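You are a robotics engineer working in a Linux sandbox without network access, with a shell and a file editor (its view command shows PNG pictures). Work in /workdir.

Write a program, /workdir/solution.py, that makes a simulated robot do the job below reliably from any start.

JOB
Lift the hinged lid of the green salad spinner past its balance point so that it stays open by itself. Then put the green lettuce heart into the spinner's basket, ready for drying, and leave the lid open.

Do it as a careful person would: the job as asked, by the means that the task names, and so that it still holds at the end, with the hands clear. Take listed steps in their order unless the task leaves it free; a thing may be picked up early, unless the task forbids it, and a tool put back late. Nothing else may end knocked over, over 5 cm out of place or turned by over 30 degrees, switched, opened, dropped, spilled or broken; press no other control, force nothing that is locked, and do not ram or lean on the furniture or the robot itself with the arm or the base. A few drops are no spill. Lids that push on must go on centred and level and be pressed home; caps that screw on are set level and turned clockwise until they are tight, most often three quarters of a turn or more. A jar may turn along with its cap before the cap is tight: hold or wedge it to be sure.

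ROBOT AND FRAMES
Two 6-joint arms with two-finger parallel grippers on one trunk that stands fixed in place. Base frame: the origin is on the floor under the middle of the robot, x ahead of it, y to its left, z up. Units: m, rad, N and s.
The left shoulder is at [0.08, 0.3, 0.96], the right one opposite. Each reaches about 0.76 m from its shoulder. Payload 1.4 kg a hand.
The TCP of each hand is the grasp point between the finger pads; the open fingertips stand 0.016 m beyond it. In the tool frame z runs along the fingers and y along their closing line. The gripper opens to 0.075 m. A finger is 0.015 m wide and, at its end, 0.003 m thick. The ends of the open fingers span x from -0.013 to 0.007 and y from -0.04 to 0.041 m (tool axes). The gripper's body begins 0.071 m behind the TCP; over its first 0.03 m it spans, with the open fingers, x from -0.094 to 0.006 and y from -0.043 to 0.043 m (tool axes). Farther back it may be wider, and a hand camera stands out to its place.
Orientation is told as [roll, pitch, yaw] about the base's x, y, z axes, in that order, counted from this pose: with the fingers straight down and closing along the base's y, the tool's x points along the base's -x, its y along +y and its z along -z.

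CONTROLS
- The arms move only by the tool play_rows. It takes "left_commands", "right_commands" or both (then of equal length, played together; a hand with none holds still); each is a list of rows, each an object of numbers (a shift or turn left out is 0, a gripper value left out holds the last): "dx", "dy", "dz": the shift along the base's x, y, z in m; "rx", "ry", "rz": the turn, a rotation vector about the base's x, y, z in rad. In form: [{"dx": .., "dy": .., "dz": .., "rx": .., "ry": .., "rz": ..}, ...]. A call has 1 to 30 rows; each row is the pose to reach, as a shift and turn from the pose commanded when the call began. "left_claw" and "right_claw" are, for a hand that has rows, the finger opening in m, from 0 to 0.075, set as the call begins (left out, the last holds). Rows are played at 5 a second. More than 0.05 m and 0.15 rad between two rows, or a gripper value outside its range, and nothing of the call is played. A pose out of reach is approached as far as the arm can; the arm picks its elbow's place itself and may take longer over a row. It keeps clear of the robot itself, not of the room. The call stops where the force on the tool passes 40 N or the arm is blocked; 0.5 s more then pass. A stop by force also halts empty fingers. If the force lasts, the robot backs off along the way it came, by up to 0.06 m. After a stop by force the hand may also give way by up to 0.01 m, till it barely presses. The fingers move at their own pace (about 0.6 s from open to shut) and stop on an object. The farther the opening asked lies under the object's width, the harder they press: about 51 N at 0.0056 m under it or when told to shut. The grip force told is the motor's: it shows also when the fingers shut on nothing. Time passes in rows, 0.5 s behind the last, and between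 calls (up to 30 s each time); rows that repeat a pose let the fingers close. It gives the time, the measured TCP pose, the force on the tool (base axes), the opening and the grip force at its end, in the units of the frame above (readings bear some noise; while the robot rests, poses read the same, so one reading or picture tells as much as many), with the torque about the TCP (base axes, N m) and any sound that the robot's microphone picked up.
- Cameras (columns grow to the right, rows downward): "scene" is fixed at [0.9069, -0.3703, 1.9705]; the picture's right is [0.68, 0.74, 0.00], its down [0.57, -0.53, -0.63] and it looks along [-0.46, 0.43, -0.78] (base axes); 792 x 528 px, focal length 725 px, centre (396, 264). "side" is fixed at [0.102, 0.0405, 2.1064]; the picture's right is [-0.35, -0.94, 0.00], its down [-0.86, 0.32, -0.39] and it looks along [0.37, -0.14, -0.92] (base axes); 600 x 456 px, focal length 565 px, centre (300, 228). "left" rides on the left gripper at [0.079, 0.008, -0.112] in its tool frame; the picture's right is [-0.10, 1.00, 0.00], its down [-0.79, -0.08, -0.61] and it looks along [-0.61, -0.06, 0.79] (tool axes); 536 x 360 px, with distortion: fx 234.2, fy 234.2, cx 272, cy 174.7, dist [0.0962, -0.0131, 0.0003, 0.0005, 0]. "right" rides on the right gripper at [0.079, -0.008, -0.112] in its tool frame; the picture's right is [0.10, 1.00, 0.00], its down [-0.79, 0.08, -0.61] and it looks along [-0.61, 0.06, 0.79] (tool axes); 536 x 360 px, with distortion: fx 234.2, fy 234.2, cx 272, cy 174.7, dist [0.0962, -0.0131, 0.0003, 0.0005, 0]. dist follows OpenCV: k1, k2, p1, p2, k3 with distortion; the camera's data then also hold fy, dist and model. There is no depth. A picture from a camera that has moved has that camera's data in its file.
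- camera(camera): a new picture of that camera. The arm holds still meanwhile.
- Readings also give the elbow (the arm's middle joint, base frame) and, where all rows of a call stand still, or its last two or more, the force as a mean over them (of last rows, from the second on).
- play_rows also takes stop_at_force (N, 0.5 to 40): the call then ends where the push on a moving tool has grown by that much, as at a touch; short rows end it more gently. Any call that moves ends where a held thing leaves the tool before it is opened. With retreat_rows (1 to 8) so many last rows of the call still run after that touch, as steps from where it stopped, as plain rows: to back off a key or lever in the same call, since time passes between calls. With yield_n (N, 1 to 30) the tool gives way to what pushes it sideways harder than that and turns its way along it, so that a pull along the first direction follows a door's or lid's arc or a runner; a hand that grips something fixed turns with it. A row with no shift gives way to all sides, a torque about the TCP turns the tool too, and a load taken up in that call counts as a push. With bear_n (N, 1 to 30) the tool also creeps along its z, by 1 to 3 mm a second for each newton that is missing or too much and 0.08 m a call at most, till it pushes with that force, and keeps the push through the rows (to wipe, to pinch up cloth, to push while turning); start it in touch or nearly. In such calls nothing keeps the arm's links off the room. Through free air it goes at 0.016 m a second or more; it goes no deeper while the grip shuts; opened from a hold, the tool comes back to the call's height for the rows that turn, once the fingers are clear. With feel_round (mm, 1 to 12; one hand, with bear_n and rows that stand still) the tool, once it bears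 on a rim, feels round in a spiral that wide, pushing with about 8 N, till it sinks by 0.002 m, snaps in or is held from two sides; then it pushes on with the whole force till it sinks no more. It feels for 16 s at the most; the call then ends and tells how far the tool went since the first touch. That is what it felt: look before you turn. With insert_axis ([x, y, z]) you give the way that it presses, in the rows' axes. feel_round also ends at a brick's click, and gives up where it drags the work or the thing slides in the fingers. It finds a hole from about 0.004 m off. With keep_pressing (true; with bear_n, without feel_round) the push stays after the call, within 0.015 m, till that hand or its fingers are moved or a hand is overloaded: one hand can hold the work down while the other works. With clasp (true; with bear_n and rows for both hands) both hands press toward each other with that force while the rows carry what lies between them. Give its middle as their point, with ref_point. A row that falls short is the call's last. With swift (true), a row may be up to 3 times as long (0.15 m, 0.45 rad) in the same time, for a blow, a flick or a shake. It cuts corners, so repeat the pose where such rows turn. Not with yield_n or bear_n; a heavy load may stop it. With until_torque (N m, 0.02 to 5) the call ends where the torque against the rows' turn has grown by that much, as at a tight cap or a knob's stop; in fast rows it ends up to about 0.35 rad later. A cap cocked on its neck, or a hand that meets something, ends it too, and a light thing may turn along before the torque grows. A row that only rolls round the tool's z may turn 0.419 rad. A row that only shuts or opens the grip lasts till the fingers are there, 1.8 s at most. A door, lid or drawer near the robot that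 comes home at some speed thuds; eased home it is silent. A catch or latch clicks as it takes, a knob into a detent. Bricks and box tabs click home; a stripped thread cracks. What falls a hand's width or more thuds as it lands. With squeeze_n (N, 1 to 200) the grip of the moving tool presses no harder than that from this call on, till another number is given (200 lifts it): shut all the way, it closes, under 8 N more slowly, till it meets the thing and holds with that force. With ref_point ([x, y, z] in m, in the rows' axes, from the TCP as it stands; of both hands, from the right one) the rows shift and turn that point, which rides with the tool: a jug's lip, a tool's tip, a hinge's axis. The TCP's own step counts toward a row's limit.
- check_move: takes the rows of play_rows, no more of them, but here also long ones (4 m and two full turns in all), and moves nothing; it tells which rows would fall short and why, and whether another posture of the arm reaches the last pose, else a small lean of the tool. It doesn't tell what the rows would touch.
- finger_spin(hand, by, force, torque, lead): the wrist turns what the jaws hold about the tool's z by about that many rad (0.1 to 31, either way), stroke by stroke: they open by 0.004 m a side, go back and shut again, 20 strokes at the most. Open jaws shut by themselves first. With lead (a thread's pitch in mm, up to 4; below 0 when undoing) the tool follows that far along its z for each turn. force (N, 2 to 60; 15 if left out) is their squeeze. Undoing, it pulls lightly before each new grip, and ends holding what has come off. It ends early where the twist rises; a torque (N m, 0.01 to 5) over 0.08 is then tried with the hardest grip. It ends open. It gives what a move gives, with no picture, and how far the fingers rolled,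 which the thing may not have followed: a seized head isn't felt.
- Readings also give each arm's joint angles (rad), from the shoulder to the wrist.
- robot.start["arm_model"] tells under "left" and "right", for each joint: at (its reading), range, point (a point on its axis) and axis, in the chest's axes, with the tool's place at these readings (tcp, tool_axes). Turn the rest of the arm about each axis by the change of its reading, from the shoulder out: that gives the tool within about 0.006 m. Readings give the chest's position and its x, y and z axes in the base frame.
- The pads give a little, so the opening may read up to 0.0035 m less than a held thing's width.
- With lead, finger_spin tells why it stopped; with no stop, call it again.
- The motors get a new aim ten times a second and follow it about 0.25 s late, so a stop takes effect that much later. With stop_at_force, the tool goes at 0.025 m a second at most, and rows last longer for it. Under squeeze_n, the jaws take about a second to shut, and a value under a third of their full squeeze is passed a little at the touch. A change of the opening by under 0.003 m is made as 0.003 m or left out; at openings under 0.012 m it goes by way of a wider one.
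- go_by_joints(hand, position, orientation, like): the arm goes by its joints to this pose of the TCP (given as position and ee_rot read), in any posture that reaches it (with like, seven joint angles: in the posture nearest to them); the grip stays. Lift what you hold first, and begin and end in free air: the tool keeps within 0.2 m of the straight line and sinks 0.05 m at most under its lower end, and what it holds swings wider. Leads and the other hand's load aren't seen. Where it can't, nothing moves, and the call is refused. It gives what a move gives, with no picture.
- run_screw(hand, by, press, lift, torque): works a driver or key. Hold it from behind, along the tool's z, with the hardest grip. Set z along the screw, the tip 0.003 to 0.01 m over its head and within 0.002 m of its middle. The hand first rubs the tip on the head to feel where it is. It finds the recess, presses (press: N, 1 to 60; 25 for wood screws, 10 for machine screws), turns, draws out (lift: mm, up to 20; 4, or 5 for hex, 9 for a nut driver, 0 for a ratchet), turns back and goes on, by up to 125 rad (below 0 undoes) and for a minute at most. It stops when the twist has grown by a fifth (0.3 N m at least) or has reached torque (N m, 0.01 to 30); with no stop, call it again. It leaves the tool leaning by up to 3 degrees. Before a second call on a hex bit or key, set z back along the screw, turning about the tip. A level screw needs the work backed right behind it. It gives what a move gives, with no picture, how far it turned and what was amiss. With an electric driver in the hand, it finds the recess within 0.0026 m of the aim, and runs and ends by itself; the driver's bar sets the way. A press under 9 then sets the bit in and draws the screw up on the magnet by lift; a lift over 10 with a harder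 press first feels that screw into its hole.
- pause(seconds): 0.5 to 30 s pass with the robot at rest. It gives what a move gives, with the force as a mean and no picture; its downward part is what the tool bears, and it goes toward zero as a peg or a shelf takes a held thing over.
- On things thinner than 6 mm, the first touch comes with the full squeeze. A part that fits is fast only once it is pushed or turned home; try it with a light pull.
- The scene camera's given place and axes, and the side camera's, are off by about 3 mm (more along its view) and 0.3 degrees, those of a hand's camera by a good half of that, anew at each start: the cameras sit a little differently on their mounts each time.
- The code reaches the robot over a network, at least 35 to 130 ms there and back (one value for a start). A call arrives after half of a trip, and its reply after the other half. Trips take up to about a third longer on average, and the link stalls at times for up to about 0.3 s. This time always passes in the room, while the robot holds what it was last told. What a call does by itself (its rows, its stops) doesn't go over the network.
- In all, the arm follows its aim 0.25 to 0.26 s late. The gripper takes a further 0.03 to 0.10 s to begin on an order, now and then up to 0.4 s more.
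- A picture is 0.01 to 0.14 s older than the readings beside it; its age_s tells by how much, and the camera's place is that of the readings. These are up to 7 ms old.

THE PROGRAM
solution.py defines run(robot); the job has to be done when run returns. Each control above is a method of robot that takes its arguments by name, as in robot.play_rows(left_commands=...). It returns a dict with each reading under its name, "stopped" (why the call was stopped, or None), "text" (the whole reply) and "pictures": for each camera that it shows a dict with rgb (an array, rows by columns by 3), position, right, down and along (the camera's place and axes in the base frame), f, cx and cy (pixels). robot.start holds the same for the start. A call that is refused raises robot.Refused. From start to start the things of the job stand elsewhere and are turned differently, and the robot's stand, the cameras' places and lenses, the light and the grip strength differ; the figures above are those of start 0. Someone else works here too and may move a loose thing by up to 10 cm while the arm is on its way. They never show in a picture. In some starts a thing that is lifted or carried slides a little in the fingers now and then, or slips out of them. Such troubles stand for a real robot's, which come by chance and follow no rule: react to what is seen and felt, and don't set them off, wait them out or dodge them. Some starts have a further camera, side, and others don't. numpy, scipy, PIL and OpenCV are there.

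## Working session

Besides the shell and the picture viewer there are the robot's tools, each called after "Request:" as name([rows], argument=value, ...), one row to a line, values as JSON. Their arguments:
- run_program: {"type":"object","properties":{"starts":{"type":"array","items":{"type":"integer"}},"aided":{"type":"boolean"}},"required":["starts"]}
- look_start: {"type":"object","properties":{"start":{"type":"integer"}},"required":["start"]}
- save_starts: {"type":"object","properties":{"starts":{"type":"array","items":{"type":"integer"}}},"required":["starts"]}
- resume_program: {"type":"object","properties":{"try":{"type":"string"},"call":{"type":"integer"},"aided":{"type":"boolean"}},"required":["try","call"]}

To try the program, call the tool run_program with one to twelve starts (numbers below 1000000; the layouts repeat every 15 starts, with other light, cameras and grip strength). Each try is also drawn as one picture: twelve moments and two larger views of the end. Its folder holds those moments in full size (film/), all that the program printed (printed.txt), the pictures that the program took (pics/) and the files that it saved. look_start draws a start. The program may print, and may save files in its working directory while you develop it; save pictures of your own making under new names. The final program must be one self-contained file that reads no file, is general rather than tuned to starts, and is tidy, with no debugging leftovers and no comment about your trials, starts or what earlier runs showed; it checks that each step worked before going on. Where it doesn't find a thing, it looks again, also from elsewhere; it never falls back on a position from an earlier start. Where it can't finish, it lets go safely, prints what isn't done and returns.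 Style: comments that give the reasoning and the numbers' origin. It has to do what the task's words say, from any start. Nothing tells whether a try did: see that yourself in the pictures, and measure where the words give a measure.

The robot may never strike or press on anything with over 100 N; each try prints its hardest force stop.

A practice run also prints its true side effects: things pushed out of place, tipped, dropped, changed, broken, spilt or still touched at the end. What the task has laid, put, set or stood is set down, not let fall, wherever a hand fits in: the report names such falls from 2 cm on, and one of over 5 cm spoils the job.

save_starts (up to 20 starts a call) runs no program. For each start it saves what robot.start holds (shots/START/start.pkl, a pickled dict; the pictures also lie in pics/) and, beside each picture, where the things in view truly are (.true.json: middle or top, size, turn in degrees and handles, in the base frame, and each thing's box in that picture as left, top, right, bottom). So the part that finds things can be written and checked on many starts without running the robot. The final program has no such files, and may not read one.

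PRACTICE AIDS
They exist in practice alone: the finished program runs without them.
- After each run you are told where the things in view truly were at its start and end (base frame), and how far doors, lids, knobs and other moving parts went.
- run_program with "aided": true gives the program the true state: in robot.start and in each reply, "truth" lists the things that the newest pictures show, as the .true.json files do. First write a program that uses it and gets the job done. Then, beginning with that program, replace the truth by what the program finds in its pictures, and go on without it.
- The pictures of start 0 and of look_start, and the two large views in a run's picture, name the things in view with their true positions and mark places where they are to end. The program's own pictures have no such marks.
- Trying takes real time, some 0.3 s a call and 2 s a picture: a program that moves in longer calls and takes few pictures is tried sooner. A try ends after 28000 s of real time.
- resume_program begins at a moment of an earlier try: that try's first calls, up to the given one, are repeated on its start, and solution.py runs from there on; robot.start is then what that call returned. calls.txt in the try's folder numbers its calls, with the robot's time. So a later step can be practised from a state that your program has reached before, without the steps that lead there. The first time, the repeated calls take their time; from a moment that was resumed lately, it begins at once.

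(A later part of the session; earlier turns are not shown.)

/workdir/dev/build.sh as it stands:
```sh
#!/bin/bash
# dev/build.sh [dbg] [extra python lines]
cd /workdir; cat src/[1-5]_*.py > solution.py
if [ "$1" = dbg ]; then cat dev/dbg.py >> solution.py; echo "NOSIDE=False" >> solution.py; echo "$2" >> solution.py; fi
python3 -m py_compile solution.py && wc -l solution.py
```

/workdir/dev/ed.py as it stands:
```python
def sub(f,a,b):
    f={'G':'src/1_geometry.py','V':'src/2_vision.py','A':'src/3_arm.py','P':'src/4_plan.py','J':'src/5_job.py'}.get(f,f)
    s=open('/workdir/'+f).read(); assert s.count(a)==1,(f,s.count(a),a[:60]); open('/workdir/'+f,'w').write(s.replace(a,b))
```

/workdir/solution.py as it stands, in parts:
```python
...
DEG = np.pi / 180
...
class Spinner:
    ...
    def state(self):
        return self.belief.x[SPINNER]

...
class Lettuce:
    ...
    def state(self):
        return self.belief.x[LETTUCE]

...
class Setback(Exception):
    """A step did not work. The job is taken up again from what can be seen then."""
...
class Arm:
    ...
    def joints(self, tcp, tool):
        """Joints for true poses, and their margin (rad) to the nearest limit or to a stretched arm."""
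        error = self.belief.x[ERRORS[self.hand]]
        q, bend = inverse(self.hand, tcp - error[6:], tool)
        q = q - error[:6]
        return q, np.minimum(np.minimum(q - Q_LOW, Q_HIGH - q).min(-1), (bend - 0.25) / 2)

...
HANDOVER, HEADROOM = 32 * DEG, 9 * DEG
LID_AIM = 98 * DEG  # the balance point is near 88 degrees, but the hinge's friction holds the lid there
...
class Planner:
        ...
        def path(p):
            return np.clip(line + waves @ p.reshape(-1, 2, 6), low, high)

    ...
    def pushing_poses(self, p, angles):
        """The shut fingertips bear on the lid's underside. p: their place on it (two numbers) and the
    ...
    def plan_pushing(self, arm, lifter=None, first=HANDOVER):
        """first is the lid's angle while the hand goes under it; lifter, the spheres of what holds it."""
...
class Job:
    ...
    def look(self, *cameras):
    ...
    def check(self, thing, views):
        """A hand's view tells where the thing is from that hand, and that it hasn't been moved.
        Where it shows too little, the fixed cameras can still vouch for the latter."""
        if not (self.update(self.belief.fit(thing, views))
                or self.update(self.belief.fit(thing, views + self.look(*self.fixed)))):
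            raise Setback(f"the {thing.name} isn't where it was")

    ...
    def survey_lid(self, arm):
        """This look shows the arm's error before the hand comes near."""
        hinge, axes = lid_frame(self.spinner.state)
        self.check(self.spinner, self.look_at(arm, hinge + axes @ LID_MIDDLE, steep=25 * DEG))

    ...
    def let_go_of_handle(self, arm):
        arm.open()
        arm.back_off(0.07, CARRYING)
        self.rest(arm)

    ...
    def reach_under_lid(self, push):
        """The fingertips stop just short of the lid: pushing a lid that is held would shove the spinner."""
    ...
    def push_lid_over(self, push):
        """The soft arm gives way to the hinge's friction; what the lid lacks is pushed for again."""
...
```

```bash
cd /workdir && sed -n 900,1230p solution.py
```

```text
        return way[1:]

    def viewpoint(self, arm, target, steep=40 * DEG):
        """A posture from which the hand camera sees the target from 0.3 m and this steeply from above.
        The picture's free part lies 15 degrees from the fingers' direction, and far to both sides."""
        def posture(p):
            tool = tool_axes(bearing(arm.hand, target), p[:, 0], p[:, 2], p[:, 1])
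            sight = apply(tool @ rot("x", p[:, 3]), rot("y", -15 * DEG)[:, 2])
            return *arm.joints(target - p[:, 4:] * sight - apply(tool, arm.mount[0]), tool), sight

        def cost(p):
            q, margin, sight = posture(p)
            return (lack(margin, 0.12, 0.02) + lack(self.free_room(arm, q), 0.06, 0.01)
                    + lack(-np.arcsin(sight[:, 2]), steep, 10 * DEG) + ((p[:, 4] - 0.3) / 0.06) ** 2
                    + p[:, 1] ** 2 * 4 + p[:, 2] ** 2 / 4 + p[:, 3] ** 2 * 4)

        bounds = [(0, 90 * DEG), (-40 * DEG, 40 * DEG), (-110 * DEG, 110 * DEG), (-35 * DEG, 35 * DEG), (0.2, 0.55)]
        return np.clip(posture(minimise(cost, bounds, count=200)[0][None])[0][0], Q_LOW + 0.03, Q_HIGH - 0.03)

    # The lid
    def lifting_poses(self, p, angles):
        """The handle is pinched by its ends. The jaws then close along the hinge, so the handle can
        turn between them, and the tool's tilt (p: with the lid shut, at the handover) is free."""
        state = self.spinner.state
        hinge, axes = lid_frame(state, angles)
        tools = tool_axes(state[2], p[..., :1] + (p[..., 1:] - p[..., :1]) * angles / HANDOVER)
        return np.broadcast_to(hinge + apply(axes, HANDLE + (0.002, 0, 0.003)), tools.shape[:-1]), tools

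    def plan_lifting(self, arm):
        angles = np.array([0, 0, 0.5, 1, 1]) * HANDOVER
        back = np.array([0.06, 0, 0, 0, 0.07])[:, None]

        def cost(p):
            tcps, tools = self.lifting_poses(p, angles)
            q, margin = arm.joints(tcps - back * tools[..., 2], tools)
            centres, radii = arm.spheres(q, 2 * HANDLE_HALF[1])
            return (lack(margin, 0.15, 0.05) + lack(to_lid(centres, self.spinner.state, angles) - radii, 0.007, 0.003)
                    + lack(self.to_spinner(centres) - radii, 0.012, 0.005) + (p[:, 1] - p[:, 0] - HANDOVER / 2) ** 2)

        values, value = minimise(cost, [(65 * DEG, 90 * DEG), (75 * DEG, 115 * DEG)], count=100, rounds=8)
        return Plan(value, arm, values)

    def pushing_poses(self, p, angles):
        """The shut fingertips bear on the lid's underside. p: their place on it (two numbers) and the
        tool's heading and tilt, first at the handover and then with the lid open, and its roll."""
        share = ((angles - HANDOVER) / (LID_AIM - HANDOVER)).clip(0, 1)[:, None]
        now = p[..., None, :4] * (1 - share) + p[..., None, 4:8] * share
        tools = tool_axes(now[..., 2], now[..., 3], p[..., 8:])
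        hinge, axes = lid_frame(self.spinner.state, angles)
        # The tips make a face of 0.02 by 0.006 m, of which the corner nearest to the lid touches.
        corner = np.abs((axes[:, None, :, 2] @ tools)[..., 0, :2]) @ (0.01, 0.003)
        touch = hinge + apply(axes, LID_MIDDLE + vector(now[..., 0], now[..., 1], -LID_HALF - corner))
        return touch - apply(tools, (-0.003, 0, FINGERTIP)), tools

    def plan_pushing(self, arm, lifter=None, first=HANDOVER):
        """first is the lid's angle while the hand goes under it; lifter, the spheres of what holds it."""
        lids = np.r_[first, first, np.linspace(first, LID_AIM, 5), LID_AIM]
        angles = lids - np.r_[HEADROOM, HEADROOM, np.zeros(6)]
        back = np.r_[0.08, np.zeros(6), 0.06][:, None]

        def cost(p):
            tcps, tools = self.pushing_poses(p, angles)
            q, margin = arm.joints(tcps - back * tools[..., 2], tools)
            centres, radii = arm.spheres(q, 0.0)
            to_the_lid = to_lid(centres, self.spinner.state, lids) - radii
            spot = p[:, :8].reshape(-1, 2, 4)[..., :2]
            total = (lack(margin, 0.15, 0.04) + lack(self.to_spinner(centres) - radii, 0.025, 0.008)
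                     + lack(to_the_lid[:, :2], 0.02, 0.005) + lack(to_the_lid[:, 2:, BEHIND_TIPS], 0.014, 0.005)
                     + lack(to_the_lid[:, 2:, 4:8], 0.005, 0.003) + lack(LID_RADIUS - length(spot), 0.035, 0.008)
                     # Far from the hinge and near the middle line the least force shoves the loose spinner.
                     + lack(-spot[..., 0], 0.05, 0.04) + (spot[..., 1] ** 2).sum(1) / 0.1 ** 2
                     + 0.2 * (length(np.diff(q, axis=1)) ** 2).sum(1))
            if lifter is not None:
                total += lack(to_spheres(centres[:, :3], *lifter) - radii, 0.04, 0.01)
            return total

        heading = bearing(arm.hand, self.spinner.state)
        end = [(-0.09, 0.03), (-0.09, 0.09), (heading - 0.9, heading + 0.9), (60 * DEG, 135 * DEG)]
        values, value = minimise(cost, end + end + [(-100 * DEG, 100 * DEG)], count=250)
        return Plan(value, arm, values)

    def plan_opening(self):
        """Plans for the lifting and the pushing hand, with the arms shared out in the better way."""
        options = []
        for arm in self.arms.values():
            lift = self.plan_lifting(arm)
            q = arm.joints(*self.lifting_poses(lift.values, np.array([HANDOVER])))[0][0]
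            options.append((lift, self.plan_pushing(self.other(arm), arm.spheres(q, OPEN))))
        return min(options, key=lambda plans: plans[0].cost + plans[1].cost)

    # The lettuce
    def placing_poses(self, arm, p, middle, axis):
        """From the pose that sets the lettuce down, out to the one over the basket.
        middle and axis are the lettuce's in tool axes."""
        state = self.spinner.state
        tool = tool_axes(bearing(arm.hand, state), p[:, 0], p[:, 2], p[:, 1])
        touching = (CORE_RADII - CORE[:, 0] * apply(tool, axis)[:, 2:]).max(1) - CORE_RADII.max() + LYING
        tcp = vector(state[0] + p[:, 3], state[1] + p[:, 4], FLOOR + touching + p[:, 5]) - apply(tool, middle)
        back, up = p[:, 6:7] * np.array([0, 0.5, 1, 1, 1, 1]), np.array([0, 0, 0, 0.035, 0.075, 0.125])
        return way_out(arm.hand, tcp, tool, back, up, p[:, 7:] * (back / 2 + up) / 0.15)

    def placing_faults(self, arm, p, middle, axis):
        """The margin of the joints, the room round the hand and round the lettuce, and how far the
        lettuce's middle sinks when it is let go."""
        state = self.spinner.state
        tcps, tools = self.placing_poses(arm, p, middle, axis)
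        q, margin = arm.joints(tcps, tools)
        centres, radii = arm.spheres(q, OPEN)
        # A fingertip that meets the floor does no harm, so the floor counts as 0.012 m lower.
        over_floor = np.where(length(centres[..., :2] - state[:2]) < BOWL_RADIUS, centres[..., 2] - FLOOR + 0.012, 1)
        room = np.minimum(np.minimum(to_wall(centres, state), to_lid(centres, state)), over_floor) - radii
        core = placed(tcps, tools, (middle[..., None, :] + CORE[:, :1] * axis[..., None, :])[..., None, :, :])
        sinks = (tcps[:, 0] + apply(tools[:, 0], middle))[:, 2] - FLOOR - LYING
        return margin, room, np.minimum(to_wall(core, state), to_lid(core, state)) - CORE_RADII, sinks

    def placing_cost(self, *plan):
        margin, hand_room, lettuce_room, sinks = self.placing_faults(*plan)
        return (lack(margin, 0.1, 0.03) + lack(hand_room, 0.016, 0.005) + lack(lettuce_room, 0.009, 0.005)
                + (sinks / 0.012) ** 2)

    def placing_bounds(self):
        """The hand fits with its camera to the left, to the right or below: each is tried for itself."""
        return [self.PLACING[:2] + [(low * DEG, high * DEG)] + self.PLACING[3:]
                for low, high in ((-115, -40), (-40, 40), (40, 115))]

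    def plan_placing(self, arm, middle, axis, near=None):
        ranges = self.placing_bounds() if near is None else [narrowed(self.PLACING, near.values)]
        found = [minimise(lambda p: self.placing_cost(arm, p, middle, axis), bounds, count=300) for bounds in ranges]
        values, value = min(found, key=lambda result: result[1])
        return Plan(value, arm, values)

    @staticmethod
    def grasp(p):
        """TCP and tool axes in the lettuce's frame. p[4] turns the camera to the stem (0) or away (pi).
        A rolled hand grips less deeply, or its lower finger would meet the table."""
        tool = rot("x", p[:, 2]) @ tool_axes(p[:, 4], p[:, 1])
        return vector(p[:, 0], 0, 0) - (0.002 + 0.01 * np.abs(p[:, 2:3])) * tool[..., 2], tool

    def in_grasp(self, p):
        """The lettuce's middle and axis in tool axes."""
        tcp, tool = self.grasp(p)
        return -apply(np.swapaxes(tool, 1, 2), tcp), tool[:, 0]

    def picking_poses(self, arm, p, lying=None):
        """From the grip out to the pose for the first close look."""
        middle, axes = self.lettuce.frame(self.lettuce.state * (1, 1, 1, 1, 0) if lying is None else lying)
        tcp, tool = self.grasp(p)
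        back = np.array([0, 0.025, 0.055, 0.11])
        return way_out(arm.hand, middle + apply(axes, tcp), axes @ tool, back, 0 * back, p[:, 3:4] * back / 0.11)

    def picking_cost(self, arm, p, lying=None):
        tcps, tools = self.picking_poses(arm, p, lying)
        q, margin = arm.joints(tcps, tools)
        centres, radii = arm.spheres(q, OPEN)
        frame = self.lettuce.frame(self.lettuce.state if lying is None else lying)
        core = placed(*frame, CORE)[..., None, None, :, :]
        to_lettuce = (length(centres[..., BEHIND_FINGERS, None, :] - core) - CORE_RADII).min(-1) - radii[BEHIND_FINGERS]
        to_spinner = np.minimum(self.to_spinner(centres), to_lid(centres, self.spinner.state)) - radii
        height = centres[..., 2] - radii
        # Other things lie on the table, though hardly within 0.1 m of the lettuce.
        afar = (length(centres[..., :2] - frame[0][..., None, None, :2]) > 0.1) & (centres[..., 0] > SEARCH_X[0])
        return (lack(margin, 0.1, 0.03) + lack(height[..., BEHIND_FINGERS][..., :-4], TABLE + 0.012, 0.003)
                + lack(height[..., :BEHIND_FINGERS.start], TABLE + 0.01, 0.004) + lack(to_spinner, 0.02, 0.006)
                + lack(to_lettuce, 0.012, 0.005) + lack(np.where(afar, height, 2), CLUTTER, 0.025)
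                + ((p[:, 0] - GRIP_AT) / 0.006) ** 2 + (p[:, 2] / (20 * DEG)) ** 2)

    def possible_grips(self):
        """The arms and flips with which the lettuce can be taken at all, the easiest first."""
        plans = []
        for arm in self.arms.values():
            for flip in (0, np.pi):
                values, value = minimise(lambda p: self.picking_cost(arm, p), self.PICKING + [(flip, flip)], 100, 12)
                plans.append(Plan(value, arm, values))
        plans = sorted((plan for plan in plans if plan.cost < 40), key=lambda plan: plan.cost)
        if not plans:
            raise Setback("no hand can get at the lettuce")
        return plans

    def plan_picking(self, grips):
        """The grip is chosen together with the way into the basket: the hand is nearly as big as
        the basket, and only some grips let the lettuce down to its floor."""
        best = None
        for least, arm, grip in grips:
            def cost(p):
                return self.picking_cost(arm, p) + self.placing_cost(arm, p[:, 5:], *self.in_grasp(p))

            for bounds in self.placing_bounds() if best is None or least < best.cost else []:
                values, value = minimise(cost, self.PICKING + [(grip[4], grip[4])] + bounds, 300, 25)
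                if best is None or value < best.cost:
                    best = Plan(value, arm, values)
        return best

    def plan_turning(self, grips, clutter):
        """A grip and a bare place where the lettuce can be laid so that it can be taken well there:
        from a slant, with the camera on the stem's side, which lets the leafy end go ahead into
        the basket. Values: the grip (5), x, y and yaw of the place, and the second grip (5)."""
        good = np.array([[GRIP_AT, 40 * DEG, 0, 0, 0]])
        middle, axis = self.in_grasp(good)
        placings = [self.plan_placing(arm, middle[0], axis[0]) for arm in self.arms.values()]
        last = min(placings, key=lambda plan: plan.cost)
        here, best = self.lettuce.state, None
        for _, arm, grip in grips[:2]:
            def cost(p):
                there = vector(p[:, 5], p[:, 6], TABLE + LYING, p[:, 7], 0)
                core = placed(*self.lettuce.frame(there), CORE)
                return (self.picking_cost(arm, p) + self.picking_cost(arm, p, there)
                        + self.picking_cost(last.arm, p[:, 8:], there) + clutter(core).max(1) * 10
                        + lack(self.to_spinner(core) - CORE_RADII, 0.035, 0.008)
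                        + (length(there[:, :2] - here[:2]) / 0.15) ** 2)

            place = [(max(here[0] - 0.3, SEARCH_X[0] + 0.12), here[0] + 0.05), (here[1] - 0.25, here[1] + 0.25)]
            second = [(GRIP_AT, GRIP_AT), (36 * DEG, 50 * DEG)] + self.PICKING[2:] + [(0, 0)]
            for turn in ((-np.pi, 0), (0, np.pi)):
                bounds = self.PICKING + [(grip[4], grip[4])] + place + [here[3] + np.array(turn)] + second
                values, value = minimise(cost, bounds, 300, 25)
                if best is None or value + last.cost < best.cost:
                    best = Plan(value + last.cost, arm, values)
        return best


# ---------------------------------------------------------------- the job
HANDLE_SQUEEZE, LETTUCE_SQUEEZE = 30, 11  # N; the lettuce keeps a dent from about 14 N on
LID_OPEN = 93 * DEG                       # clearly past the balance point
ATTEMPTS = 8


def holds_lettuce(arm):
    """It is 0.04 m wide near its stem and 0.07 m at the most."""
    return 0.035 < arm.gap < 0.0735


class Job:
    def __init__(self, robot):
        self.robot, self.belief = robot, Belief()
        self.arms = {hand: Arm(robot, hand, self.belief) for hand in BASE}
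        self.spinner = Spinner(self.belief)
        self.lettuce = Lettuce(self.belief, self.spinner)
        self.planner = Planner(self.arms, self.spinner, self.lettuce)
        self.fixed = [name for name in ("scene", "side") if name in robot.start["pictures"]]
        self.picked = None  # the plan of the last grip on the lettuce, and where it lay
        self.lettuce_in = False

    @property
    def lid_open(self):
        return self.spinner.known and self.spinner.state[3] > LID_OPEN

    # Moving about
    def go(self, arm, goal):
        arm.follow(self.planner.route(arm, goal), CARRYING if self.lettuce.holder == arm.hand else BRISK)

    def go_to(self, arm, tcp, tool):
        goal, margin = arm.joints(tcp, tool)
        if margin < -0.02:
            raise Setback(f"the {arm.hand} arm can't reach a pose it needs")
        self.go(arm, np.clip(goal, Q_LOW, Q_HIGH))

    def free_arms(self):
        return [arm for arm in self.arms.values() if arm.hand != self.lettuce.holder]

    def rest(self, arm):
        """Drawn back, raised and turned outward, an arm is clear of the table and hides little.
        One that holds the lettuce stays over the table."""
        goal = np.array([0.45 * np.sign(BASE[arm.hand][1]), -0.45, 1.45, 1.3, 0, 0])
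        if length(arm.q - goal) > 0.15 and arm in self.free_arms():
            self.go(arm, goal)

    def clear_hands(self):
        for arm in self.free_arms():
            low = CLUTTER + 0.06 - arm.pose()[0][2]
            if low > 0:  # a hand that hangs by the table's edge first goes straight up
                arm.shift(vector(0, 0, low), BRISK)
            self.rest(arm)

    # Looking
    def look(self, *cameras):
        views = []
        for name in cameras:
            picture = self.robot.camera(camera=name)["pictures"][name]
            if name in self.arms:
                self.arms[name].read_camera(picture)
            views.append(View(name, picture, self.arms, self.belief.x))
        return views

    def look_at(self, arm, target, **how):
        self.rest(self.planner.other(arm))
        self.go(arm, self.planner.viewpoint(arm, target, **how))
        return self.look(arm.hand)

    def nearest_arm(self, point):
        return min(self.free_arms(), key=lambda arm: length(BASE[arm.hand][:2] - point[:2]))

    def update(self, *fits, witnesses=1):
        """Takes over the best of these fits that so many views bear out, and tells whether there is one.
        Outlines that are in place find 0.6 to 0.95 of their edges, misplaced ones mostly under 0.3."""
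        good = [fit for fit in fits if np.sum(fit.support > 0.45) >= witnesses and fit.surprise < 30]
        if good:
            self.belief.accept(max(good, key=lambda fit: fit.support.sum()))
        return bool(good)

    def check(self, thing, views):
        """A hand's view tells where the thing is from that hand, and that it hasn't been moved.
        Where it shows too little, the fixed cameras can still vouch for the latter."""
        if not (self.update(self.belief.fit(thing, views))
                or self.update(self.belief.fit(thing, views + self.look(*self.fixed)))):
            raise Setback(f"the {thing.name} isn't where it was")

    def refit(self, thing, views, seeds, witnesses=1):
        """Fits the thing from each seed, a state and its spread, forgetting where it was."""
        return self.update(*(self.belief.fit_anew(thing, views, *seed) for seed in seeds), witnesses=witnesses)

    def seek(self, thing, views, witnesses=1):
        """Searches these views for the thing, wherever it may be now."""
        return self.refit(thing, views, thing.search(views), witnesses)

    def look_for(self, thing, height):
        """Views of the fixed cameras and then, while more are asked for, of one part of the table after another."""
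        yield self.look(*self.fixed)
        for spot in vector([0.55, 0.65, 0.47, 0.55, 0.55, 0.55], [0, 0.22, 0.22, -0.25, 0.45, -0.48], height):
            yield self.look_at(self.nearest_arm(spot), spot)
        raise Setback(f"the {thing.name} is nowhere to be seen")

    def find_spinner(self):
        """It takes two views: in one, a disc looks the same at two different tilts."""
        self.spinner.known, views = False, []
        for more in self.look_for(self.spinner, BOWL_TOP):
            views += more
            if self.seek(self.spinner, views, witnesses=2):
                break
        if self.spinner.state[3] < 3 * DEG:
            self.refit(self.spinner, views, self.spinner.search_handle(views))
        self.spinner.known = True
```

```bash
cd /workdir && sed -n 1230,1530p solution.py
```

```text
        self.spinner.known = True

    def lid_moved(self, angle, doubt):
        """The spinner stands loose, so working its lid may also shift and turn it a little."""
        self.belief.reset(slice(LID_ANGLE, LID_ANGLE + 1), angle, [doubt])
        self.belief.loosen(SPINNER, [0.003, 0.003, 1.5 * DEG, 0])

    # The lid
    def open_lid(self):
        if self.spinner.state[3] > HANDOVER - 5 * DEG:  # it stands ajar already, held by its hinge
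            push = min((self.planner.plan_pushing(arm, first=self.spinner.state[3]) for arm in self.arms.values()),
                       key=lambda plan: plan.cost)
            self.survey_lid(push.arm)
            self.reach_under_lid(push)
        else:
            lift, push = self.planner.plan_opening()
            self.survey_lid(push.arm)
            self.survey_lid(lift.arm)
            self.take_handle(lift)
            try:
                self.raise_lid(lift)
                self.reach_under_lid(push)
            except Setback:
                self.lower_lid(lift)
                raise
            self.let_go_of_handle(lift.arm)
        self.push_lid_over(push)

    def survey_lid(self, arm):
        """This look shows the arm's error before the hand comes near."""
        hinge, axes = lid_frame(self.spinner.state)
        self.check(self.spinner, self.look_at(arm, hinge + axes @ LID_MIDDLE, steep=25 * DEG))

    def handle_pose(self, lift, back=0.0):
        tcps, tools = self.planner.lifting_poses(lift.values, self.spinner.state[3:].clip(0))
        return tcps[0] - back * tools[0][:, 2], tools[0]

    def take_handle(self, lift):
        arm = lift.arm
        arm.open()
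        self.go_to(arm, *self.handle_pose(lift, 0.06))
        self.check(self.spinner, self.look(arm.hand))
        try:
            arm.trace(*self.handle_pose(lift, 0.03), within=0.003)
            self.check(self.spinner, self.look(arm.hand))
            arm.trace(*self.handle_pose(lift), within=0.002)
            arm.grip(HANDLE_SQUEEZE)
            self.feel_handle(arm)
        except Setback:
            self.let_go_of_handle(arm)
            raise

    def feel_handle(self, arm):
        if abs(arm.gap - 2 * HANDLE_HALF[1]) > 0.005:
            raise Setback("the handle isn't between the fingers")

    def raise_lid(self, lift):
        angles = np.linspace(self.spinner.state[3], HANDOVER, 6)[1:]
        lift.arm.trace(*self.planner.lifting_poses(lift.values, angles), within=0.018)
        self.lid_moved(HANDOVER - 2 * DEG, 3 * DEG)  # the arm sags under the lid
        self.feel_handle(lift.arm)

    def lower_lid(self, lift):
        """Rather than let it fall shut."""
        try:
            if lift.arm.gap > HANDLE_HALF[1]:
                lift.arm.trace(*self.planner.lifting_poses(lift.values, np.linspace(self.spinner.state[3], 0, 6)))
        finally:
            self.lid_moved(0, 3 * DEG)
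            self.let_go_of_handle(lift.arm)

    def let_go_of_handle(self, arm):
        arm.open()
        arm.back_off(0.07, CARRYING)
        self.rest(arm)

    def pushing_pose(self, push, below, back=0.0):
        """The pose with the fingertips this angle below the lid as it stands."""
        tcps, tools = self.planner.pushing_poses(push.values, self.spinner.state[3:] - below)
        return tcps[0] - back * tools[0][:, 2], tools[0]

    def reach_under_lid(self, push):
        """The fingertips stop just short of the lid: pushing a lid that is held would shove the spinner."""
        arm = push.arm
        arm.set_gap(0.0)
        self.go_to(arm, *self.pushing_pose(push, HEADROOM, 0.08))
        try:
            self.check(self.spinner, self.look(arm.hand))
            arm.trace(*self.pushing_pose(push, HEADROOM, 0.04), CARRYING)
            arm.trace(*self.pushing_pose(push, HEADROOM), CARRYING)
            self.check(self.spinner, self.look(arm.hand))
            arm.trace(*self.pushing_pose(push, 2.5 * DEG), within=0.004)
        except Setback:
            self.leave_lid(arm)
            raise

    def leave_lid(self, arm):
        arm.back_off(0.06, CARRYING)
        arm.open()

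    def push_lid_over(self, push):
        """The soft arm gives way to the hinge's friction; what the lid lacks is pushed for again."""
        arm, aim = push.arm, LID_AIM
        angles, lead = np.arange(self.spinner.state[3], aim, 6 * DEG)[1:], arm.lead
        try:
            for _ in range(3):
                arm.trace(*self.planner.pushing_poses(push.values, np.r_[angles, aim]))
                self.lid_moved(min(aim - 2 * DEG, LID_STOP), 4 * DEG)
                self.check(self.spinner, self.look(arm.hand, *self.fixed))
                if self.spinner.state[3] > LID_AIM - 2 * DEG:
                    break
                angles, aim = [], aim + min(LID_AIM - self.spinner.state[3], 5 * DEG)
        finally:
            arm.relax(lead)
            self.leave_lid(arm)
        self.rest(arm)
        self.lid_moved(self.spinner.state[3], 2 * DEG)
        self.check(self.spinner, self.look(*self.fixed))
        if not self.lid_open:
            raise Setback("the lid doesn't stay open by itself")

    # The lettuce
    def locate_lettuce(self):
        views = next(views for views in self.look_for(self.lettuce, TABLE + LYING) if self.seek(self.lettuce, views))
        views += self.look_at(self.nearest_arm(self.lettuce.state), self.lettuce.state[:3])
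        if not self.seek(self.lettuce, views):  # all views together tell best which end is the stem
            raise Setback("the views of the lettuce don't agree")
        return views

    def take_lettuce(self):
        """If it lies so that no grip would suit the basket, it is first laid down another way round."""
        for turns_left in (2, 1, 0):
            views = self.locate_lettuce()
            grips = self.planner.possible_grips()
            plan = self.planner.plan_picking(grips)
            # A cost of 6 stands for about 0.009 m of room and a drop of 0.02 m.
            if plan.cost < 6 or not turns_left:
                break
            turn = self.planner.plan_turning(grips, self.lettuce.clutter(views))
            if turn.cost > plan.cost - 1:
                break
            self.pick(turn)
            self.lay_on_table(turn, vector(*turn.values[5:7], TABLE + LYING, turn.values[7], 0))
        self.pick(plan)

    def picking_pose(self, plan, step):
        tcps, tools = self.planner.picking_poses(plan.arm, plan.values[None])
        return tcps[0, step], tools[0, step]

    def pick(self, plan):
        """The jaws open only 0.015 m wider than the lettuce, so the hand comes in with a look at each step."""
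        arm = plan.arm
        self.rest(self.planner.other(arm))
        arm.open()
        self.go_to(arm, *self.picking_pose(plan, 3))
        try:
            for step in (2, 1, 0):
                self.belief.loosen(LETTUCE, [0.001, 0.001, 0, 2 * DEG, 0])
                self.check(self.lettuce, self.look(arm.hand))
                arm.trace(*self.picking_pose(plan, step), within=0.0025)
            arm.grip(LETTUCE_SQUEEZE)
            self.picked = plan, self.lettuce.state * (1, 1, 1, 1, 0)
            self.lettuce.holder, self.lettuce.gripped_at = arm.hand, arm.pose()
            self.feel_lettuce(arm)
        except Setback:
            arm.open()
            arm.back_off(0.06, CARRYING)
            raise
        arm.shift(vector(0, 0, 0.07))
        self.feel_lettuce(arm)

    def feel_lettuce(self, arm):
        if not holds_lettuce(arm):
            self.lettuce.holder = None
            raise Setback("the lettuce isn't between the fingers")

    def feel_again(self):
        """After a move that was stopped: jaws that have lost the lettuce take a moment to shut."""
        arm = self.arms.get(self.lettuce.holder)
        if arm:
            arm.hold_still()
            if not holds_lettuce(arm):
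                self.lettuce.holder = None

    def see_in_hand(self, arm, views):
        """It may slide or swing between the fingers. Gives its middle and axis in tool axes."""
        self.feel_lettuce(arm)
        spread = np.array([0.003, 0.003, 0.003, 4 * DEG, 6 * DEG])
        if not self.refit(self.lettuce, views, [(self.lettuce.state, spread)]):
            swings = np.arange(-70, 71, 35) * DEG
            self.refit(self.lettuce, views, [(self.lettuce.swung(angle), 2 * spread) for angle in swings])
        middle, axes = self.lettuce.in_tool(self.belief.x)
        return middle, axes[:, 0]

    def let_go_of_lettuce(self, arm):
        arm.set_gap(min(arm.gap + 0.006, OPEN))  # it slides down between the jaws rather than falls
        self.lettuce.holder = None
        arm.open()

    def lay_on_table(self, plan, there):
        arm = plan.arm
        self.rest(self.planner.other(arm))
        tcps, tools = (poses[0] for poses in self.planner.picking_poses(arm, plan.values[None], there))
        self.go(arm, arm.leaning(tcps[0] + (0, 0, 0.06), tools[0]))
        self.see_in_hand(arm, self.look(arm.hand))
        core = placed(tcps[0], tools[0], placed(*self.lettuce.in_tool(self.belief.x), CORE))
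        tcps = tcps + (0, 0, max(TABLE + LYING - CORE_RADII.max() - (core[:, 2] - CORE_RADII).min(), -0.005))
        arm.trace(tcps[0], tools[0], within=0.003)
        self.let_go_of_lettuce(arm)
        arm.trace(tcps[1:], tools[1:], CARRYING)
        self.rest(arm)

    def put_back(self):
        if self.lettuce.holder:
            self.lay_on_table(*self.picked)

    def set_down_here(self):
        """The last resort of a hand that can't take the lettuce back."""
        arm = self.arms.get(self.lettuce.holder)
        if arm:
            try:
                arm.shift(vector(0, 0, TABLE + LYING - arm.pose()[0][2]))
            finally:
                self.let_go_of_lettuce(arm)
                arm.back_off(0.06, CARRYING)

    def lay_in_basket(self):
        def poses():
            return (part[0] for part in self.planner.placing_poses(arm, plan.values[None], *held))

        arm = self.arms[self.lettuce.holder]
        self.rest(self.planner.other(arm))
        held = self.see_in_hand(arm, self.look(arm.hand))
        plan = self.planner.plan_placing(arm, *held)
        tcps, tools = poses()
        self.go_to(arm, tcps[-1], tools[-1])
        reached = len(tcps) - 1
        try:
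            for step in (3, 0):  # a look from above the basket, and one with the lettuce half way in
                views = self.look(arm.hand)
                held = self.see_in_hand(arm, views)
                self.check(self.spinner, views)
                plan = self.planner.plan_placing(arm, *held, near=plan)
                tcps, tools = poses()
                way, reached = np.arange(reached - 1, step - 1, -1), step
                arm.trace(tcps[way], tools[way], within=0.003)
                self.feel_lettuce(arm)
            self.let_go_of_lettuce(arm)
        finally:
            if reached < len(tcps) - 1:
                arm.trace(tcps[reached + 1:], tools[reached + 1:])

    def look_into_basket(self):
        """From above: are there leaves in it, and is the lid still open?"""
        middle = vector(*self.spinner.state[:2], FLOOR + 2 * LYING)
        views = self.look_at(self.nearest_arm(middle), middle, steep=60 * DEG)
        self.lid_moved(self.spinner.state[3], 2 * DEG)
        self.check(self.spinner, views)
        self.lettuce_in = self.lettuce.share_in_basket(views[0]) > 0.25

    def do(self):
        """Does what is still to be done. A thing that was moved may have been taken for an error of the
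        arm that looked at it, so what is known of those errors counts as in doubt again."""
        for arm in self.arms.values():
            self.belief.doubt_arm(arm.hand, arm.first_posture)
        self.feel_again()
        self.clear_hands()
        self.find_spinner()
        if not self.lid_open:
            self.put_back()
            self.open_lid()
        if self.picked and not self.lettuce.holder:  # it may have got into the basket already
            self.look_into_basket()
        if not self.lettuce_in:
            if not self.lettuce.holder:
                self.take_lettuce()
            self.lay_in_basket()
            self.look_into_basket()

    def leave(self):
        for step in (self.feel_again, self.put_back, self.set_down_here, self.clear_hands):
            try:
                step()
            except Setback as why:
                print(f"While leaving: {why}.")


def run(robot):
    job = Job(robot)
    for _ in range(ATTEMPTS):
        try:
            job.do()
        except Setback as why:
            print(f"Setback: {why}.")
        if job.lid_open and job.lettuce_in:
            break
    job.leave()
    print("The lid stands open." if job.lid_open else "Not done: the lid isn't seen to stand open.")
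    print("The lettuce lies in the basket." if job.lettuce_in else "Not done: the lettuce isn't seen in the basket.")
```

```bash
cd /workdir && ls runs/021_start162 && for r in 020_start156 021_start162; do echo == $r; cat runs/$r/printed.txt; sed -n 22,46p runs/$r/calls.txt | cut -c1-170; done; for r in runs/020_* runs/021_*; do echo "$r: $(tr '\n' '|' < $r/printed.txt)"; done
```

```text
calls.txt
film
film.png
pics
printed.txt
solution.py
== 020_start156
Setback: the left arm can't reach a pose it needs.
The lid stands open.
The lettuce lies in the basket.
22 42.9 s play_rows
23 43.0 s camera
24 44.2 s play_rows
25 45.5 s play_rows
26 45.5 s camera
27 46.8 s play_rows
28 47.8 s play_rows
29 49.4 s play_rows
30 50.7 s play_rows
31 54.3 s play_rows
32 59.9 s play_rows
33 60.0 s camera
34 60.1 s camera
35 60.1 s camera
36 62.1 s play_rows
37 62.1 s camera
38 62.2 s camera
39 62.3 s camera
40 64.2 s play_rows
41 65.7 s play_rows
42 67.5 s play_rows
43 72.4 s play_rows
44 72.5 s camera
45 72.6 s camera
46 73.5 s camera
== 021_start162
Setback: the left arm can't reach a pose it needs.
The lid stands open.
The lettuce lies in the basket.
22 40.0 s camera
23 40.1 s camera
24 40.2 s camera
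25 41.5 s play_rows
26 42.6 s play_rows
27 42.7 s camera
28 42.8 s camera
29 42.9 s camera
30 44.2 s play_rows
31 45.0 s play_rows
32 46.4 s play_rows
33 47.8 s play_rows
34 51.3 s play_rows
35 57.5 s play_rows
36 57.6 s camera
37 57.7 s camera
38 57.8 s camera
39 59.1 s play_rows
40 60.5 s play_rows
41 63.2 s play_rows
42 68.7 s play_rows
43 68.8 s camera
44 68.9 s camera
45 69.8 s camera
46 69.9 s camera
runs/020_start150: The lid stands open.|The lettuce lies in the basket.|
runs/020_start151: The lid stands open.|The lettuce lies in the basket.|
runs/020_start152: The lid stands open.|The lettuce lies in the basket.|
runs/020_start153: The lid stands open.|The lettuce lies in the basket.|
runs/020_start154: The lid stands open.|The lettuce lies in the basket.|
runs/020_start155: The lid stands open.|The lettuce lies in the basket.|
runs/020_start156: Setback: the left arm can't reach a pose it needs.|The lid stands open.|The lettuce lies in the basket.|
runs/020_start157: The lid stands open.|The lettuce lies in the basket.|
runs/021_start158: The lid stands open.|The lettuce lies in the basket.|
runs/021_start159: The lid stands open.|The lettuce lies in the basket.|
runs/021_start160: The lid stands open.|The lettuce lies in the basket.|
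runs/021_start161: The lid stands open.|The lettuce lies in the basket.|
runs/021_start162: Setback: the left arm can't reach a pose it needs.|The lid stands open.|The lettuce lies in the basket.|
runs/021_start163: The lid stands open.|The lettuce lies in the basket.|
runs/021_start164: The lid stands open.|The lettuce lies in the basket.|
```

View /workdir/runs/021_start162/film.png

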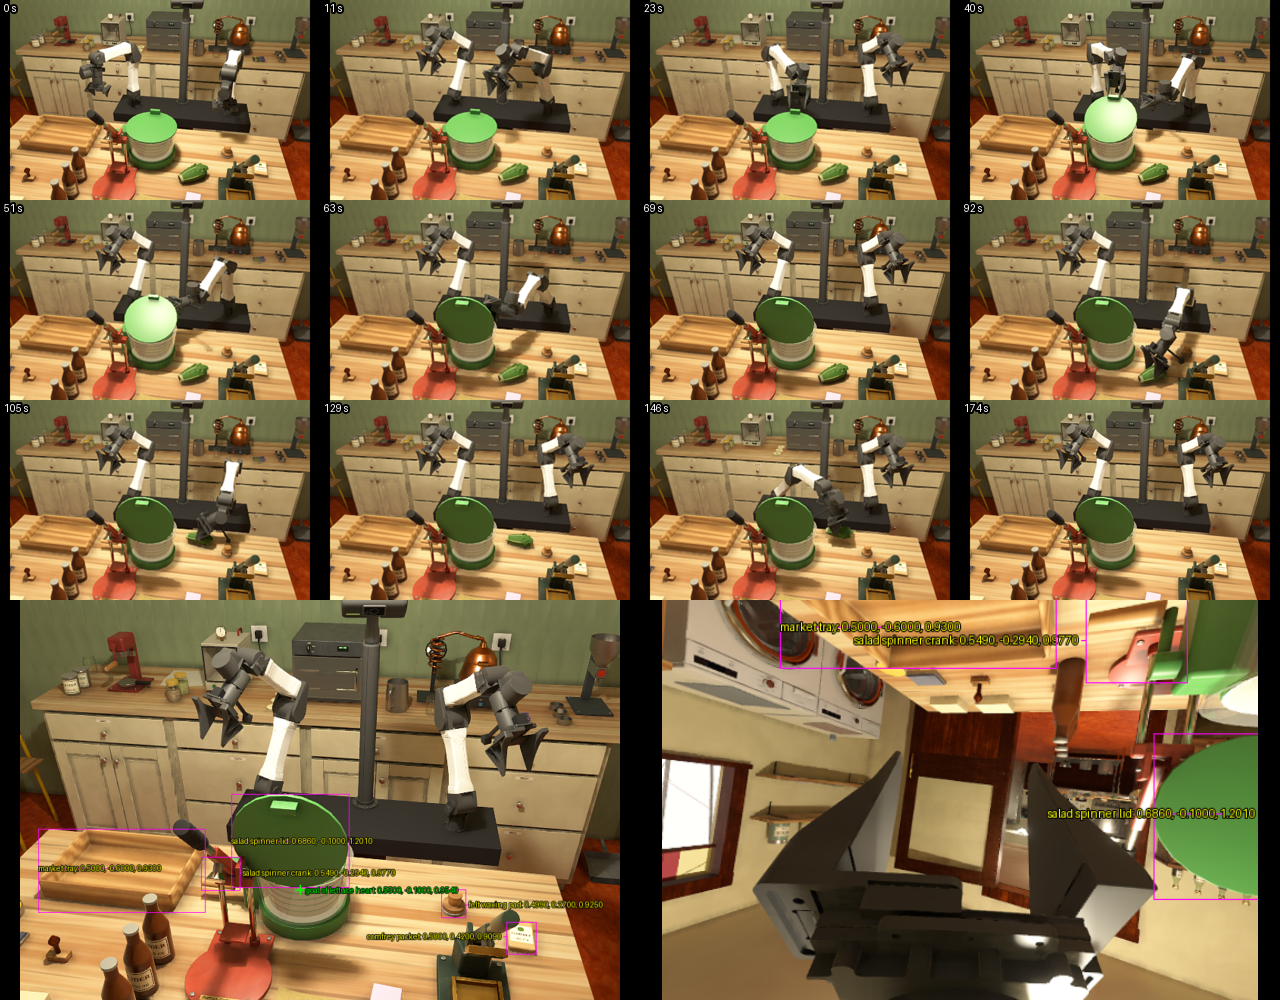

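```bash
cd /workdir && cp solution.py dev/solution_15of15.py && cp -r src dev/src_15of15 && cat dev/ed.py && python - <<'EOF'
import sys; sys.path.insert(0,'dev')
from ed import sub
sub('J', '''LID_OPEN = 93 * DEG                       # clearly past the balance point
''', '''LID_OPEN, LID_WIDE = 93 * DEG, 96 * DEG   # clearly past the balance point; as good as at its stop
LID_AJAR = HANDOVER - 5 * DEG             # a hand fits under it
''')
sub('J', '''        if self.spinner.state[3] > HANDOVER - 5 * DEG:  # it stands ajar already, held by its hinge
            push = min((self.planner.plan_pushing(arm, first=self.spinner.state[3]) for arm in self.arms.values()),
                       key=lambda plan: plan.cost)
            self.survey_lid(push.arm)
            self.reach_under_lid(push)
        else:
            lift, push''', '''        if self.spinner.state[3] < LID_AJAR:
            lift, push''')
sub('J', '''            self.let_go_of_handle(lift.arm)
        self.push_lid_over(push)
''', '''            self.let_go_of_handle(lift.arm)
            self.push_lid_over(push)
        # A lid that its hinge holds part way open is pushed on by whichever arm reaches it better.
        if LID_AJAR <= self.spinner.state[3] < LID_WIDE:
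            push = min((self.planner.plan_pushing(arm, first=self.spinner.state[3]) for arm in self.arms.values()),
                       key=lambda plan: plan.cost)
            self.survey_lid(push.arm)
            self.reach_under_lid(push)
            self.push_lid_over(push)
        if not self.lid_open:
            raise Setback("the lid doesn't stay open by itself")
''')
sub('J', '''        """The soft arm gives way to the hinge's friction; what the lid lacks is pushed for again."""
''', '''        """The soft arm gives way to the hinge's friction; what the lid lacks is pushed for again, as
        far as the arm reaches."""
''')
sub('J', '''                if self.spinner.state[3] > LID_AIM - 2 * DEG:
                    break
                angles, aim = [], aim + min(LID_AIM - self.spinner.state[3], 5 * DEG)
''', '''                angles, aim = [], aim + min(LID_AIM - self.spinner.state[3], 5 * DEG)
                margin = arm.joints(*self.planner.pushing_poses(push.values, np.array([aim])))[1][0]
                if self.spinner.state[3] > LID_WIDE or margin < -0.02:
                    break
''')
sub('J', '''        self.check(self.spinner, self.look(*self.fixed))
        if not self.lid_open:
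            raise Setback("the lid doesn't stay open by itself")

    # The lettuce''', '''        self.check(self.spinner, self.look(*self.fixed))

    # The lettuce''')
EOF
dev/build.sh && diff dev/solution_15of15.py solution.py; awk 'length>120' solution.py | wc -l
```

```text
def sub(f,a,b):
    f={'G':'src/1_geometry.py','V':'src/2_vision.py','A':'src/3_arm.py','P':'src/4_plan.py','J':'src/5_job.py'}.get(f,f)
    s=open('/workdir/'+f).read(); assert s.count(a)==1,(f,s.count(a),a[:60]); open('/workdir/'+f,'w').write(s.replace(a,b))
1533 solution.py
1122c1122,1123
< LID_OPEN = 93 * DEG                       # clearly past the balance point
---
> LID_OPEN, LID_WIDE = 93 * DEG, 96 * DEG   # clearly past the balance point; as good as at its stop
> LID_AJAR = HANDOVER - 5 * DEG             # a hand fits under it
1239,1244c1240
<         if self.spinner.state[3] > HANDOVER - 5 * DEG:  # it stands ajar already, held by its hinge
<             push = min((self.planner.plan_pushing(arm, first=self.spinner.state[3]) for arm in self.arms.values()),
<                        key=lambda plan: plan.cost)
<             self.survey_lid(push.arm)
<             self.reach_under_lid(push)
<         else:
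---
>         if self.spinner.state[3] < LID_AJAR:
1256c1252,1261
<         self.push_lid_over(push)
---
>             self.push_lid_over(push)
>         # A lid that its hinge holds part way open is pushed on by whichever arm reaches it better.
>         if LID_AJAR <= self.spinner.state[3] < LID_WIDE:
>             push = min((self.planner.plan_pushing(arm, first=self.spinner.state[3]) for arm in self.arms.values()),
>                        key=lambda plan: plan.cost)
>             self.survey_lid(push.arm)
>             self.reach_under_lid(push)
>             self.push_lid_over(push)
>         if not self.lid_open:
>             raise Setback("the lid doesn't stay open by itself")
1331c1336,1337
<         """The soft arm gives way to the hinge's friction; what the lid lacks is pushed for again."""
---
>         """The soft arm gives way to the hinge's friction; what the lid lacks is pushed for again, as
>         far as the arm reaches."""
1339,1340d1344
<                 if self.spinner.state[3] > LID_AIM - 2 * DEG:
<                     break
1341a1346,1348
>                 margin = arm.joints(*self.planner.pushing_poses(push.values, np.array([aim])))[1][0]
>                 if self.spinner.state[3] > LID_WIDE or margin < -0.02:
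>                     break
1348,1349d1354
<         if not self.lid_open:
<             raise Setback("the lid doesn't stay open by itself")
0
```

Request:
run_program(starts=[156,162,171,177])

```text
start 156: the program ran to its end; ended at 162 s after 93 calls; force stops 0; side effects: none; picture: runs/022_start156/film.png
truly, at the start (base frame, m): salad spinner lid middle [0.595, -0.15, 1.072], turned to -0.0 degrees (shut 0.0, open 100.0); lettuce heart middle [0.524, 0.094, 0.931], turned 71.0 degrees; felt waxing pad middle [0.414, 0.22, 0.925], turned 97.0 degrees; salad spinner crank middle [0.6, -0.345, 0.977], turned to 0.0 degrees (shut 0.0, open 360.0); salad spinner middle [0.6, -0.165, 0.983], turned -90.0 degrees; comfrey packet middle [0.63, 0.37, 0.909], turned 86.0 degrees; spinner basket middle [0.6, -0.15, 0.986], turned to 0.0 degrees (shut 0.0, open 360.0); market tray middle [0.55, -0.65, 0.93], turned 90.0 degrees
truly, at the end (base frame, m): salad spinner lid middle [0.742, -0.154, 1.2], turned to 98.0 degrees (shut 0.0, open 100.0); lettuce heart middle [0.633, -0.152, 0.985], turned 82.0 degrees; spinner basket top [0.598, -0.148, 0.954], turned -59.0 degrees; felt waxing pad middle [0.414, 0.22, 0.925], turned 97.0 degrees; salad spinner crank middle [0.584, -0.342, 0.977], turned to 8.2 degrees (shut 0.0, open 360.0)
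truly, parts that move: salad spinner lid turns from 0 (shut) to 100 (open) degrees: -0 at the start, -0 to 98 on the way, 98 at the end; salad spinner crank turns from 0 (shut) to 360 (open) degrees: 0 at the start, 0 to 8.2 on the way, 8.2 at the end; spinner basket turns from 0 (shut) to 360 (open) degrees: 0 at the start, 0 to 0 on the way, 0 at the end; bottle capper lever turns from 0 (shut) to 53 (open) degrees: -0 at the start, -0 to -0 on the way, -0 at the end; soap press lever turns from 0 (shut) to 53 (open) degrees: -0 at the start, -0 to -0 on the way, -0 at the end; spinner basket turns from 0 (shut) to 360 (open) degrees: 0 at the start, 0 to 0 on the way, 0 at the end; spinner basket turns from 0 (shut) to 360 (open) degrees: 0 at the start, 0 to 0 on the way, 0 at the end; spinner basket turns from 0 (shut) to 360 (open) degrees: 0 at the start, 0 to 33 on the way, 33 at the end
The lid stands open.
The lettuce lies in the basket.

start 162: the program ran to its end; ended at 176 s after 98 calls; force stops 0; side effects: none; picture: runs/022_start162/film.png
truly, at the start (base frame, m): salad spinner lid middle [0.545, -0.1, 1.072], turned to -0.0 degrees (shut 0.0, open 100.0); lettuce heart middle [0.677, 0.113, 0.931], turned 124.0 degrees; felt waxing pad middle [0.499, 0.27, 0.925], turned 97.0 degrees; market tray middle [0.5, -0.6, 0.93], turned 90.0 degrees; comfrey packet middle [0.58, 0.42, 0.909], turned 86.0 degrees; salad spinner crank middle [0.55, -0.295, 0.977], turned to 0.0 degrees (shut 0.0, open 360.0); spinner basket middle [0.55, -0.1, 0.986], turned to 0.0 degrees (shut 0.0, open 360.0)
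truly, at the end (base frame, m): salad spinner lid middle [0.691, -0.104, 1.2], turned to 97.4 degrees (shut 0.0, open 100.0); lettuce heart middle [0.582, -0.101, 0.985], turned 91.0 degrees; felt waxing pad middle [0.499, 0.27, 0.925], turned 97.0 degrees; salad spinner crank middle [0.542, -0.294, 0.977], turned to 0.0 degrees (shut 0.0, open 360.0); comfrey packet middle [0.58, 0.42, 0.909], turned 86.0 degrees; market tray middle [0.5, -0.6, 0.93], turned 90.0 degrees
truly, parts that move: salad spinner lid turns from 0 (shut) to 100 (open) degrees: -0 at the start, -0 to 97.4 on the way, 97.4 at the end; salad spinner crank turns from 0 (shut) to 360 (open) degrees: 0 at the start, 0 to 0 on the way, 0 at the end; spinner basket turns from 0 (shut) to 360 (open) degrees: 0 at the start, 0 to 0 on the way, -0 at the end; bottle capper lever turns from 0 (shut) to 53 (open) degrees: -0 at the start, -0 to -0 on the way, -0 at the end; soap press lever turns from 0 (shut) to 53 (open) degrees: -0 at the start, -0 to -0 on the way, -0 at the end; spinner basket turns from 0 (shut) to 360 (open) degrees: -0 at the start, -0 to -0 on the way, -0 at the end; spinner basket turns from 0 (shut) to 360 (open) degrees: -0 at the start, -0 to -0 on the way, 0 at the end
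The lid stands open.
The lettuce lies in the basket.

start 171: the program ran to its end; ended at 135 s after 72 calls; force stops 0; side effects: none; picture: runs/022_start171/film.png
truly, at the start (base frame, m): salad spinner lid middle [0.595, -0.15, 1.072], turned to -0.0 degrees (shut 0.0, open 100.0); lettuce heart middle [0.524, 0.094, 0.931], turned 71.0 degrees; felt waxing pad middle [0.414, 0.22, 0.925], turned 97.0 degrees; salad spinner crank middle [0.6, -0.345, 0.977], turned to 0.0 degrees (shut 0.0, open 360.0); salad spinner middle [0.6, -0.165, 0.983], turned -90.0 degrees; comfrey packet middle [0.63, 0.37, 0.909], turned 86.0 degrees; spinner basket middle [0.6, -0.15, 0.986], turned to 0.0 degrees (shut 0.0, open 360.0); market tray middle [0.55, -0.65, 0.93], turned 90.0 degrees
truly, at the end (base frame, m): salad spinner lid middle [0.743, -0.156, 1.2], turned to 97.0 degrees (shut 0.0, open 100.0); lettuce heart middle [0.63, -0.149, 0.985], turned 76.0 degrees; spinner basket top [0.601, -0.148, 0.954], turned -93.0 degrees; felt waxing pad middle [0.414, 0.22, 0.925], turned 97.0 degrees; salad spinner crank middle [0.59, -0.342, 0.977], turned to 0.1 degrees (shut 0.0, open 360.0)
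truly, parts that move: salad spinner lid turns from 0 (shut) to 100 (open) degrees: -0 at the start, -0 to 97 on the way, 97 at the end; salad spinner crank turns from 0 (shut) to 360 (open) degrees: 0 at the start, 0 to 0.1 on the way, 0.1 at the end; spinner basket turns from 0 (shut) to 360 (open) degrees: 0 at the start, 0 to 0 on the way, -0 at the end; bottle capper lever turns from 0 (shut) to 53 (open) degrees: -0 at the start, -0 to -0 on the way, -0 at the end; spinner basket turns from 0 (shut) to 360 (open) degrees: -0 at the start, -0 to 0.2 on the way, 0.2 at the end; soap press lever turns from 0 (shut) to 53 (open) degrees: -0 at the start, -0 to -0 on the way, -0 at the end
The lid stands open.
The lettuce lies in the basket.

start 177: the program ran to its end; ended at 140 s after 79 calls; force stops 0; side effects: none; picture: runs/022_start177/film.png
truly, at the start (base frame, m): salad spinner lid middle [0.545, -0.1, 1.072], turned to -0.0 degrees (shut 0.0, open 100.0); lettuce heart middle [0.677, 0.113, 0.931], turned 124.0 degrees; felt waxing pad middle [0.499, 0.27, 0.925], turned 97.0 degrees; market tray middle [0.5, -0.6, 0.93], turned 90.0 degrees; comfrey packet middle [0.58, 0.42, 0.909], turned 86.0 degrees; salad spinner crank middle [0.55, -0.295, 0.977], turned to 0.0 degrees (shut 0.0, open 360.0); spinner basket middle [0.55, -0.1, 0.986], turned to 0.0 degrees (shut 0.0, open 360.0)
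truly, at the end (base frame, m): salad spinner lid middle [0.688, -0.102, 1.2], turned to 96.7 degrees (shut 0.0, open 100.0); lettuce heart middle [0.553, -0.087, 0.985], turned 144.0 degrees; spinner basket top [0.547, -0.1, 0.954], turned -112.0 degrees; salad spinner crank middle [0.549, -0.295, 0.977], turned to -5.2 degrees (shut 0.0, open 360.0); felt waxing pad middle [0.499, 0.27, 0.925], turned 97.0 degrees; market tray middle [0.5, -0.6, 0.93], turned 90.0 degrees; comfrey packet middle [0.58, 0.42, 0.909], turned 86.0 degrees
truly, parts that move: salad spinner lid turns from 0 (shut) to 100 (open) degrees: -0 at the start, -0 to 96.7 on the way, 96.7 at the end; salad spinner crank turns from 0 (shut) to 360 (open) degrees: 0 at the start, -5.2 to 0 on the way, -5.2 at the end; spinner basket turns from 0 (shut) to 360 (open) degrees: 0 at the start, 0 to 0 on the way, -0 at the end; bottle capper lever turns from 0 (shut) to 53 (open) degrees: -0 at the start, -0 to -0 on the way, -0 at the end; soap press lever turns from 0 (shut) to 53 (open) degrees: -0 at the start, -0 to -0 on the way, -0 at the end; spinner basket turns from 0 (shut) to 360 (open) degrees: -0 at the start, -0 to -0 on the way, -0 at the end; spinner basket turns from 0 (shut) to 360 (open) degrees: -0 at the start, -7.9 to -0 on the way, -7.9 at the end; spinner basket turns from 0 (shut) to 360 (open) degrees: -20.8 at the start, -20.9 to -20.8 on the way, -20.9 at the end
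The lid stands open.
The lettuce lies in the basket.
```

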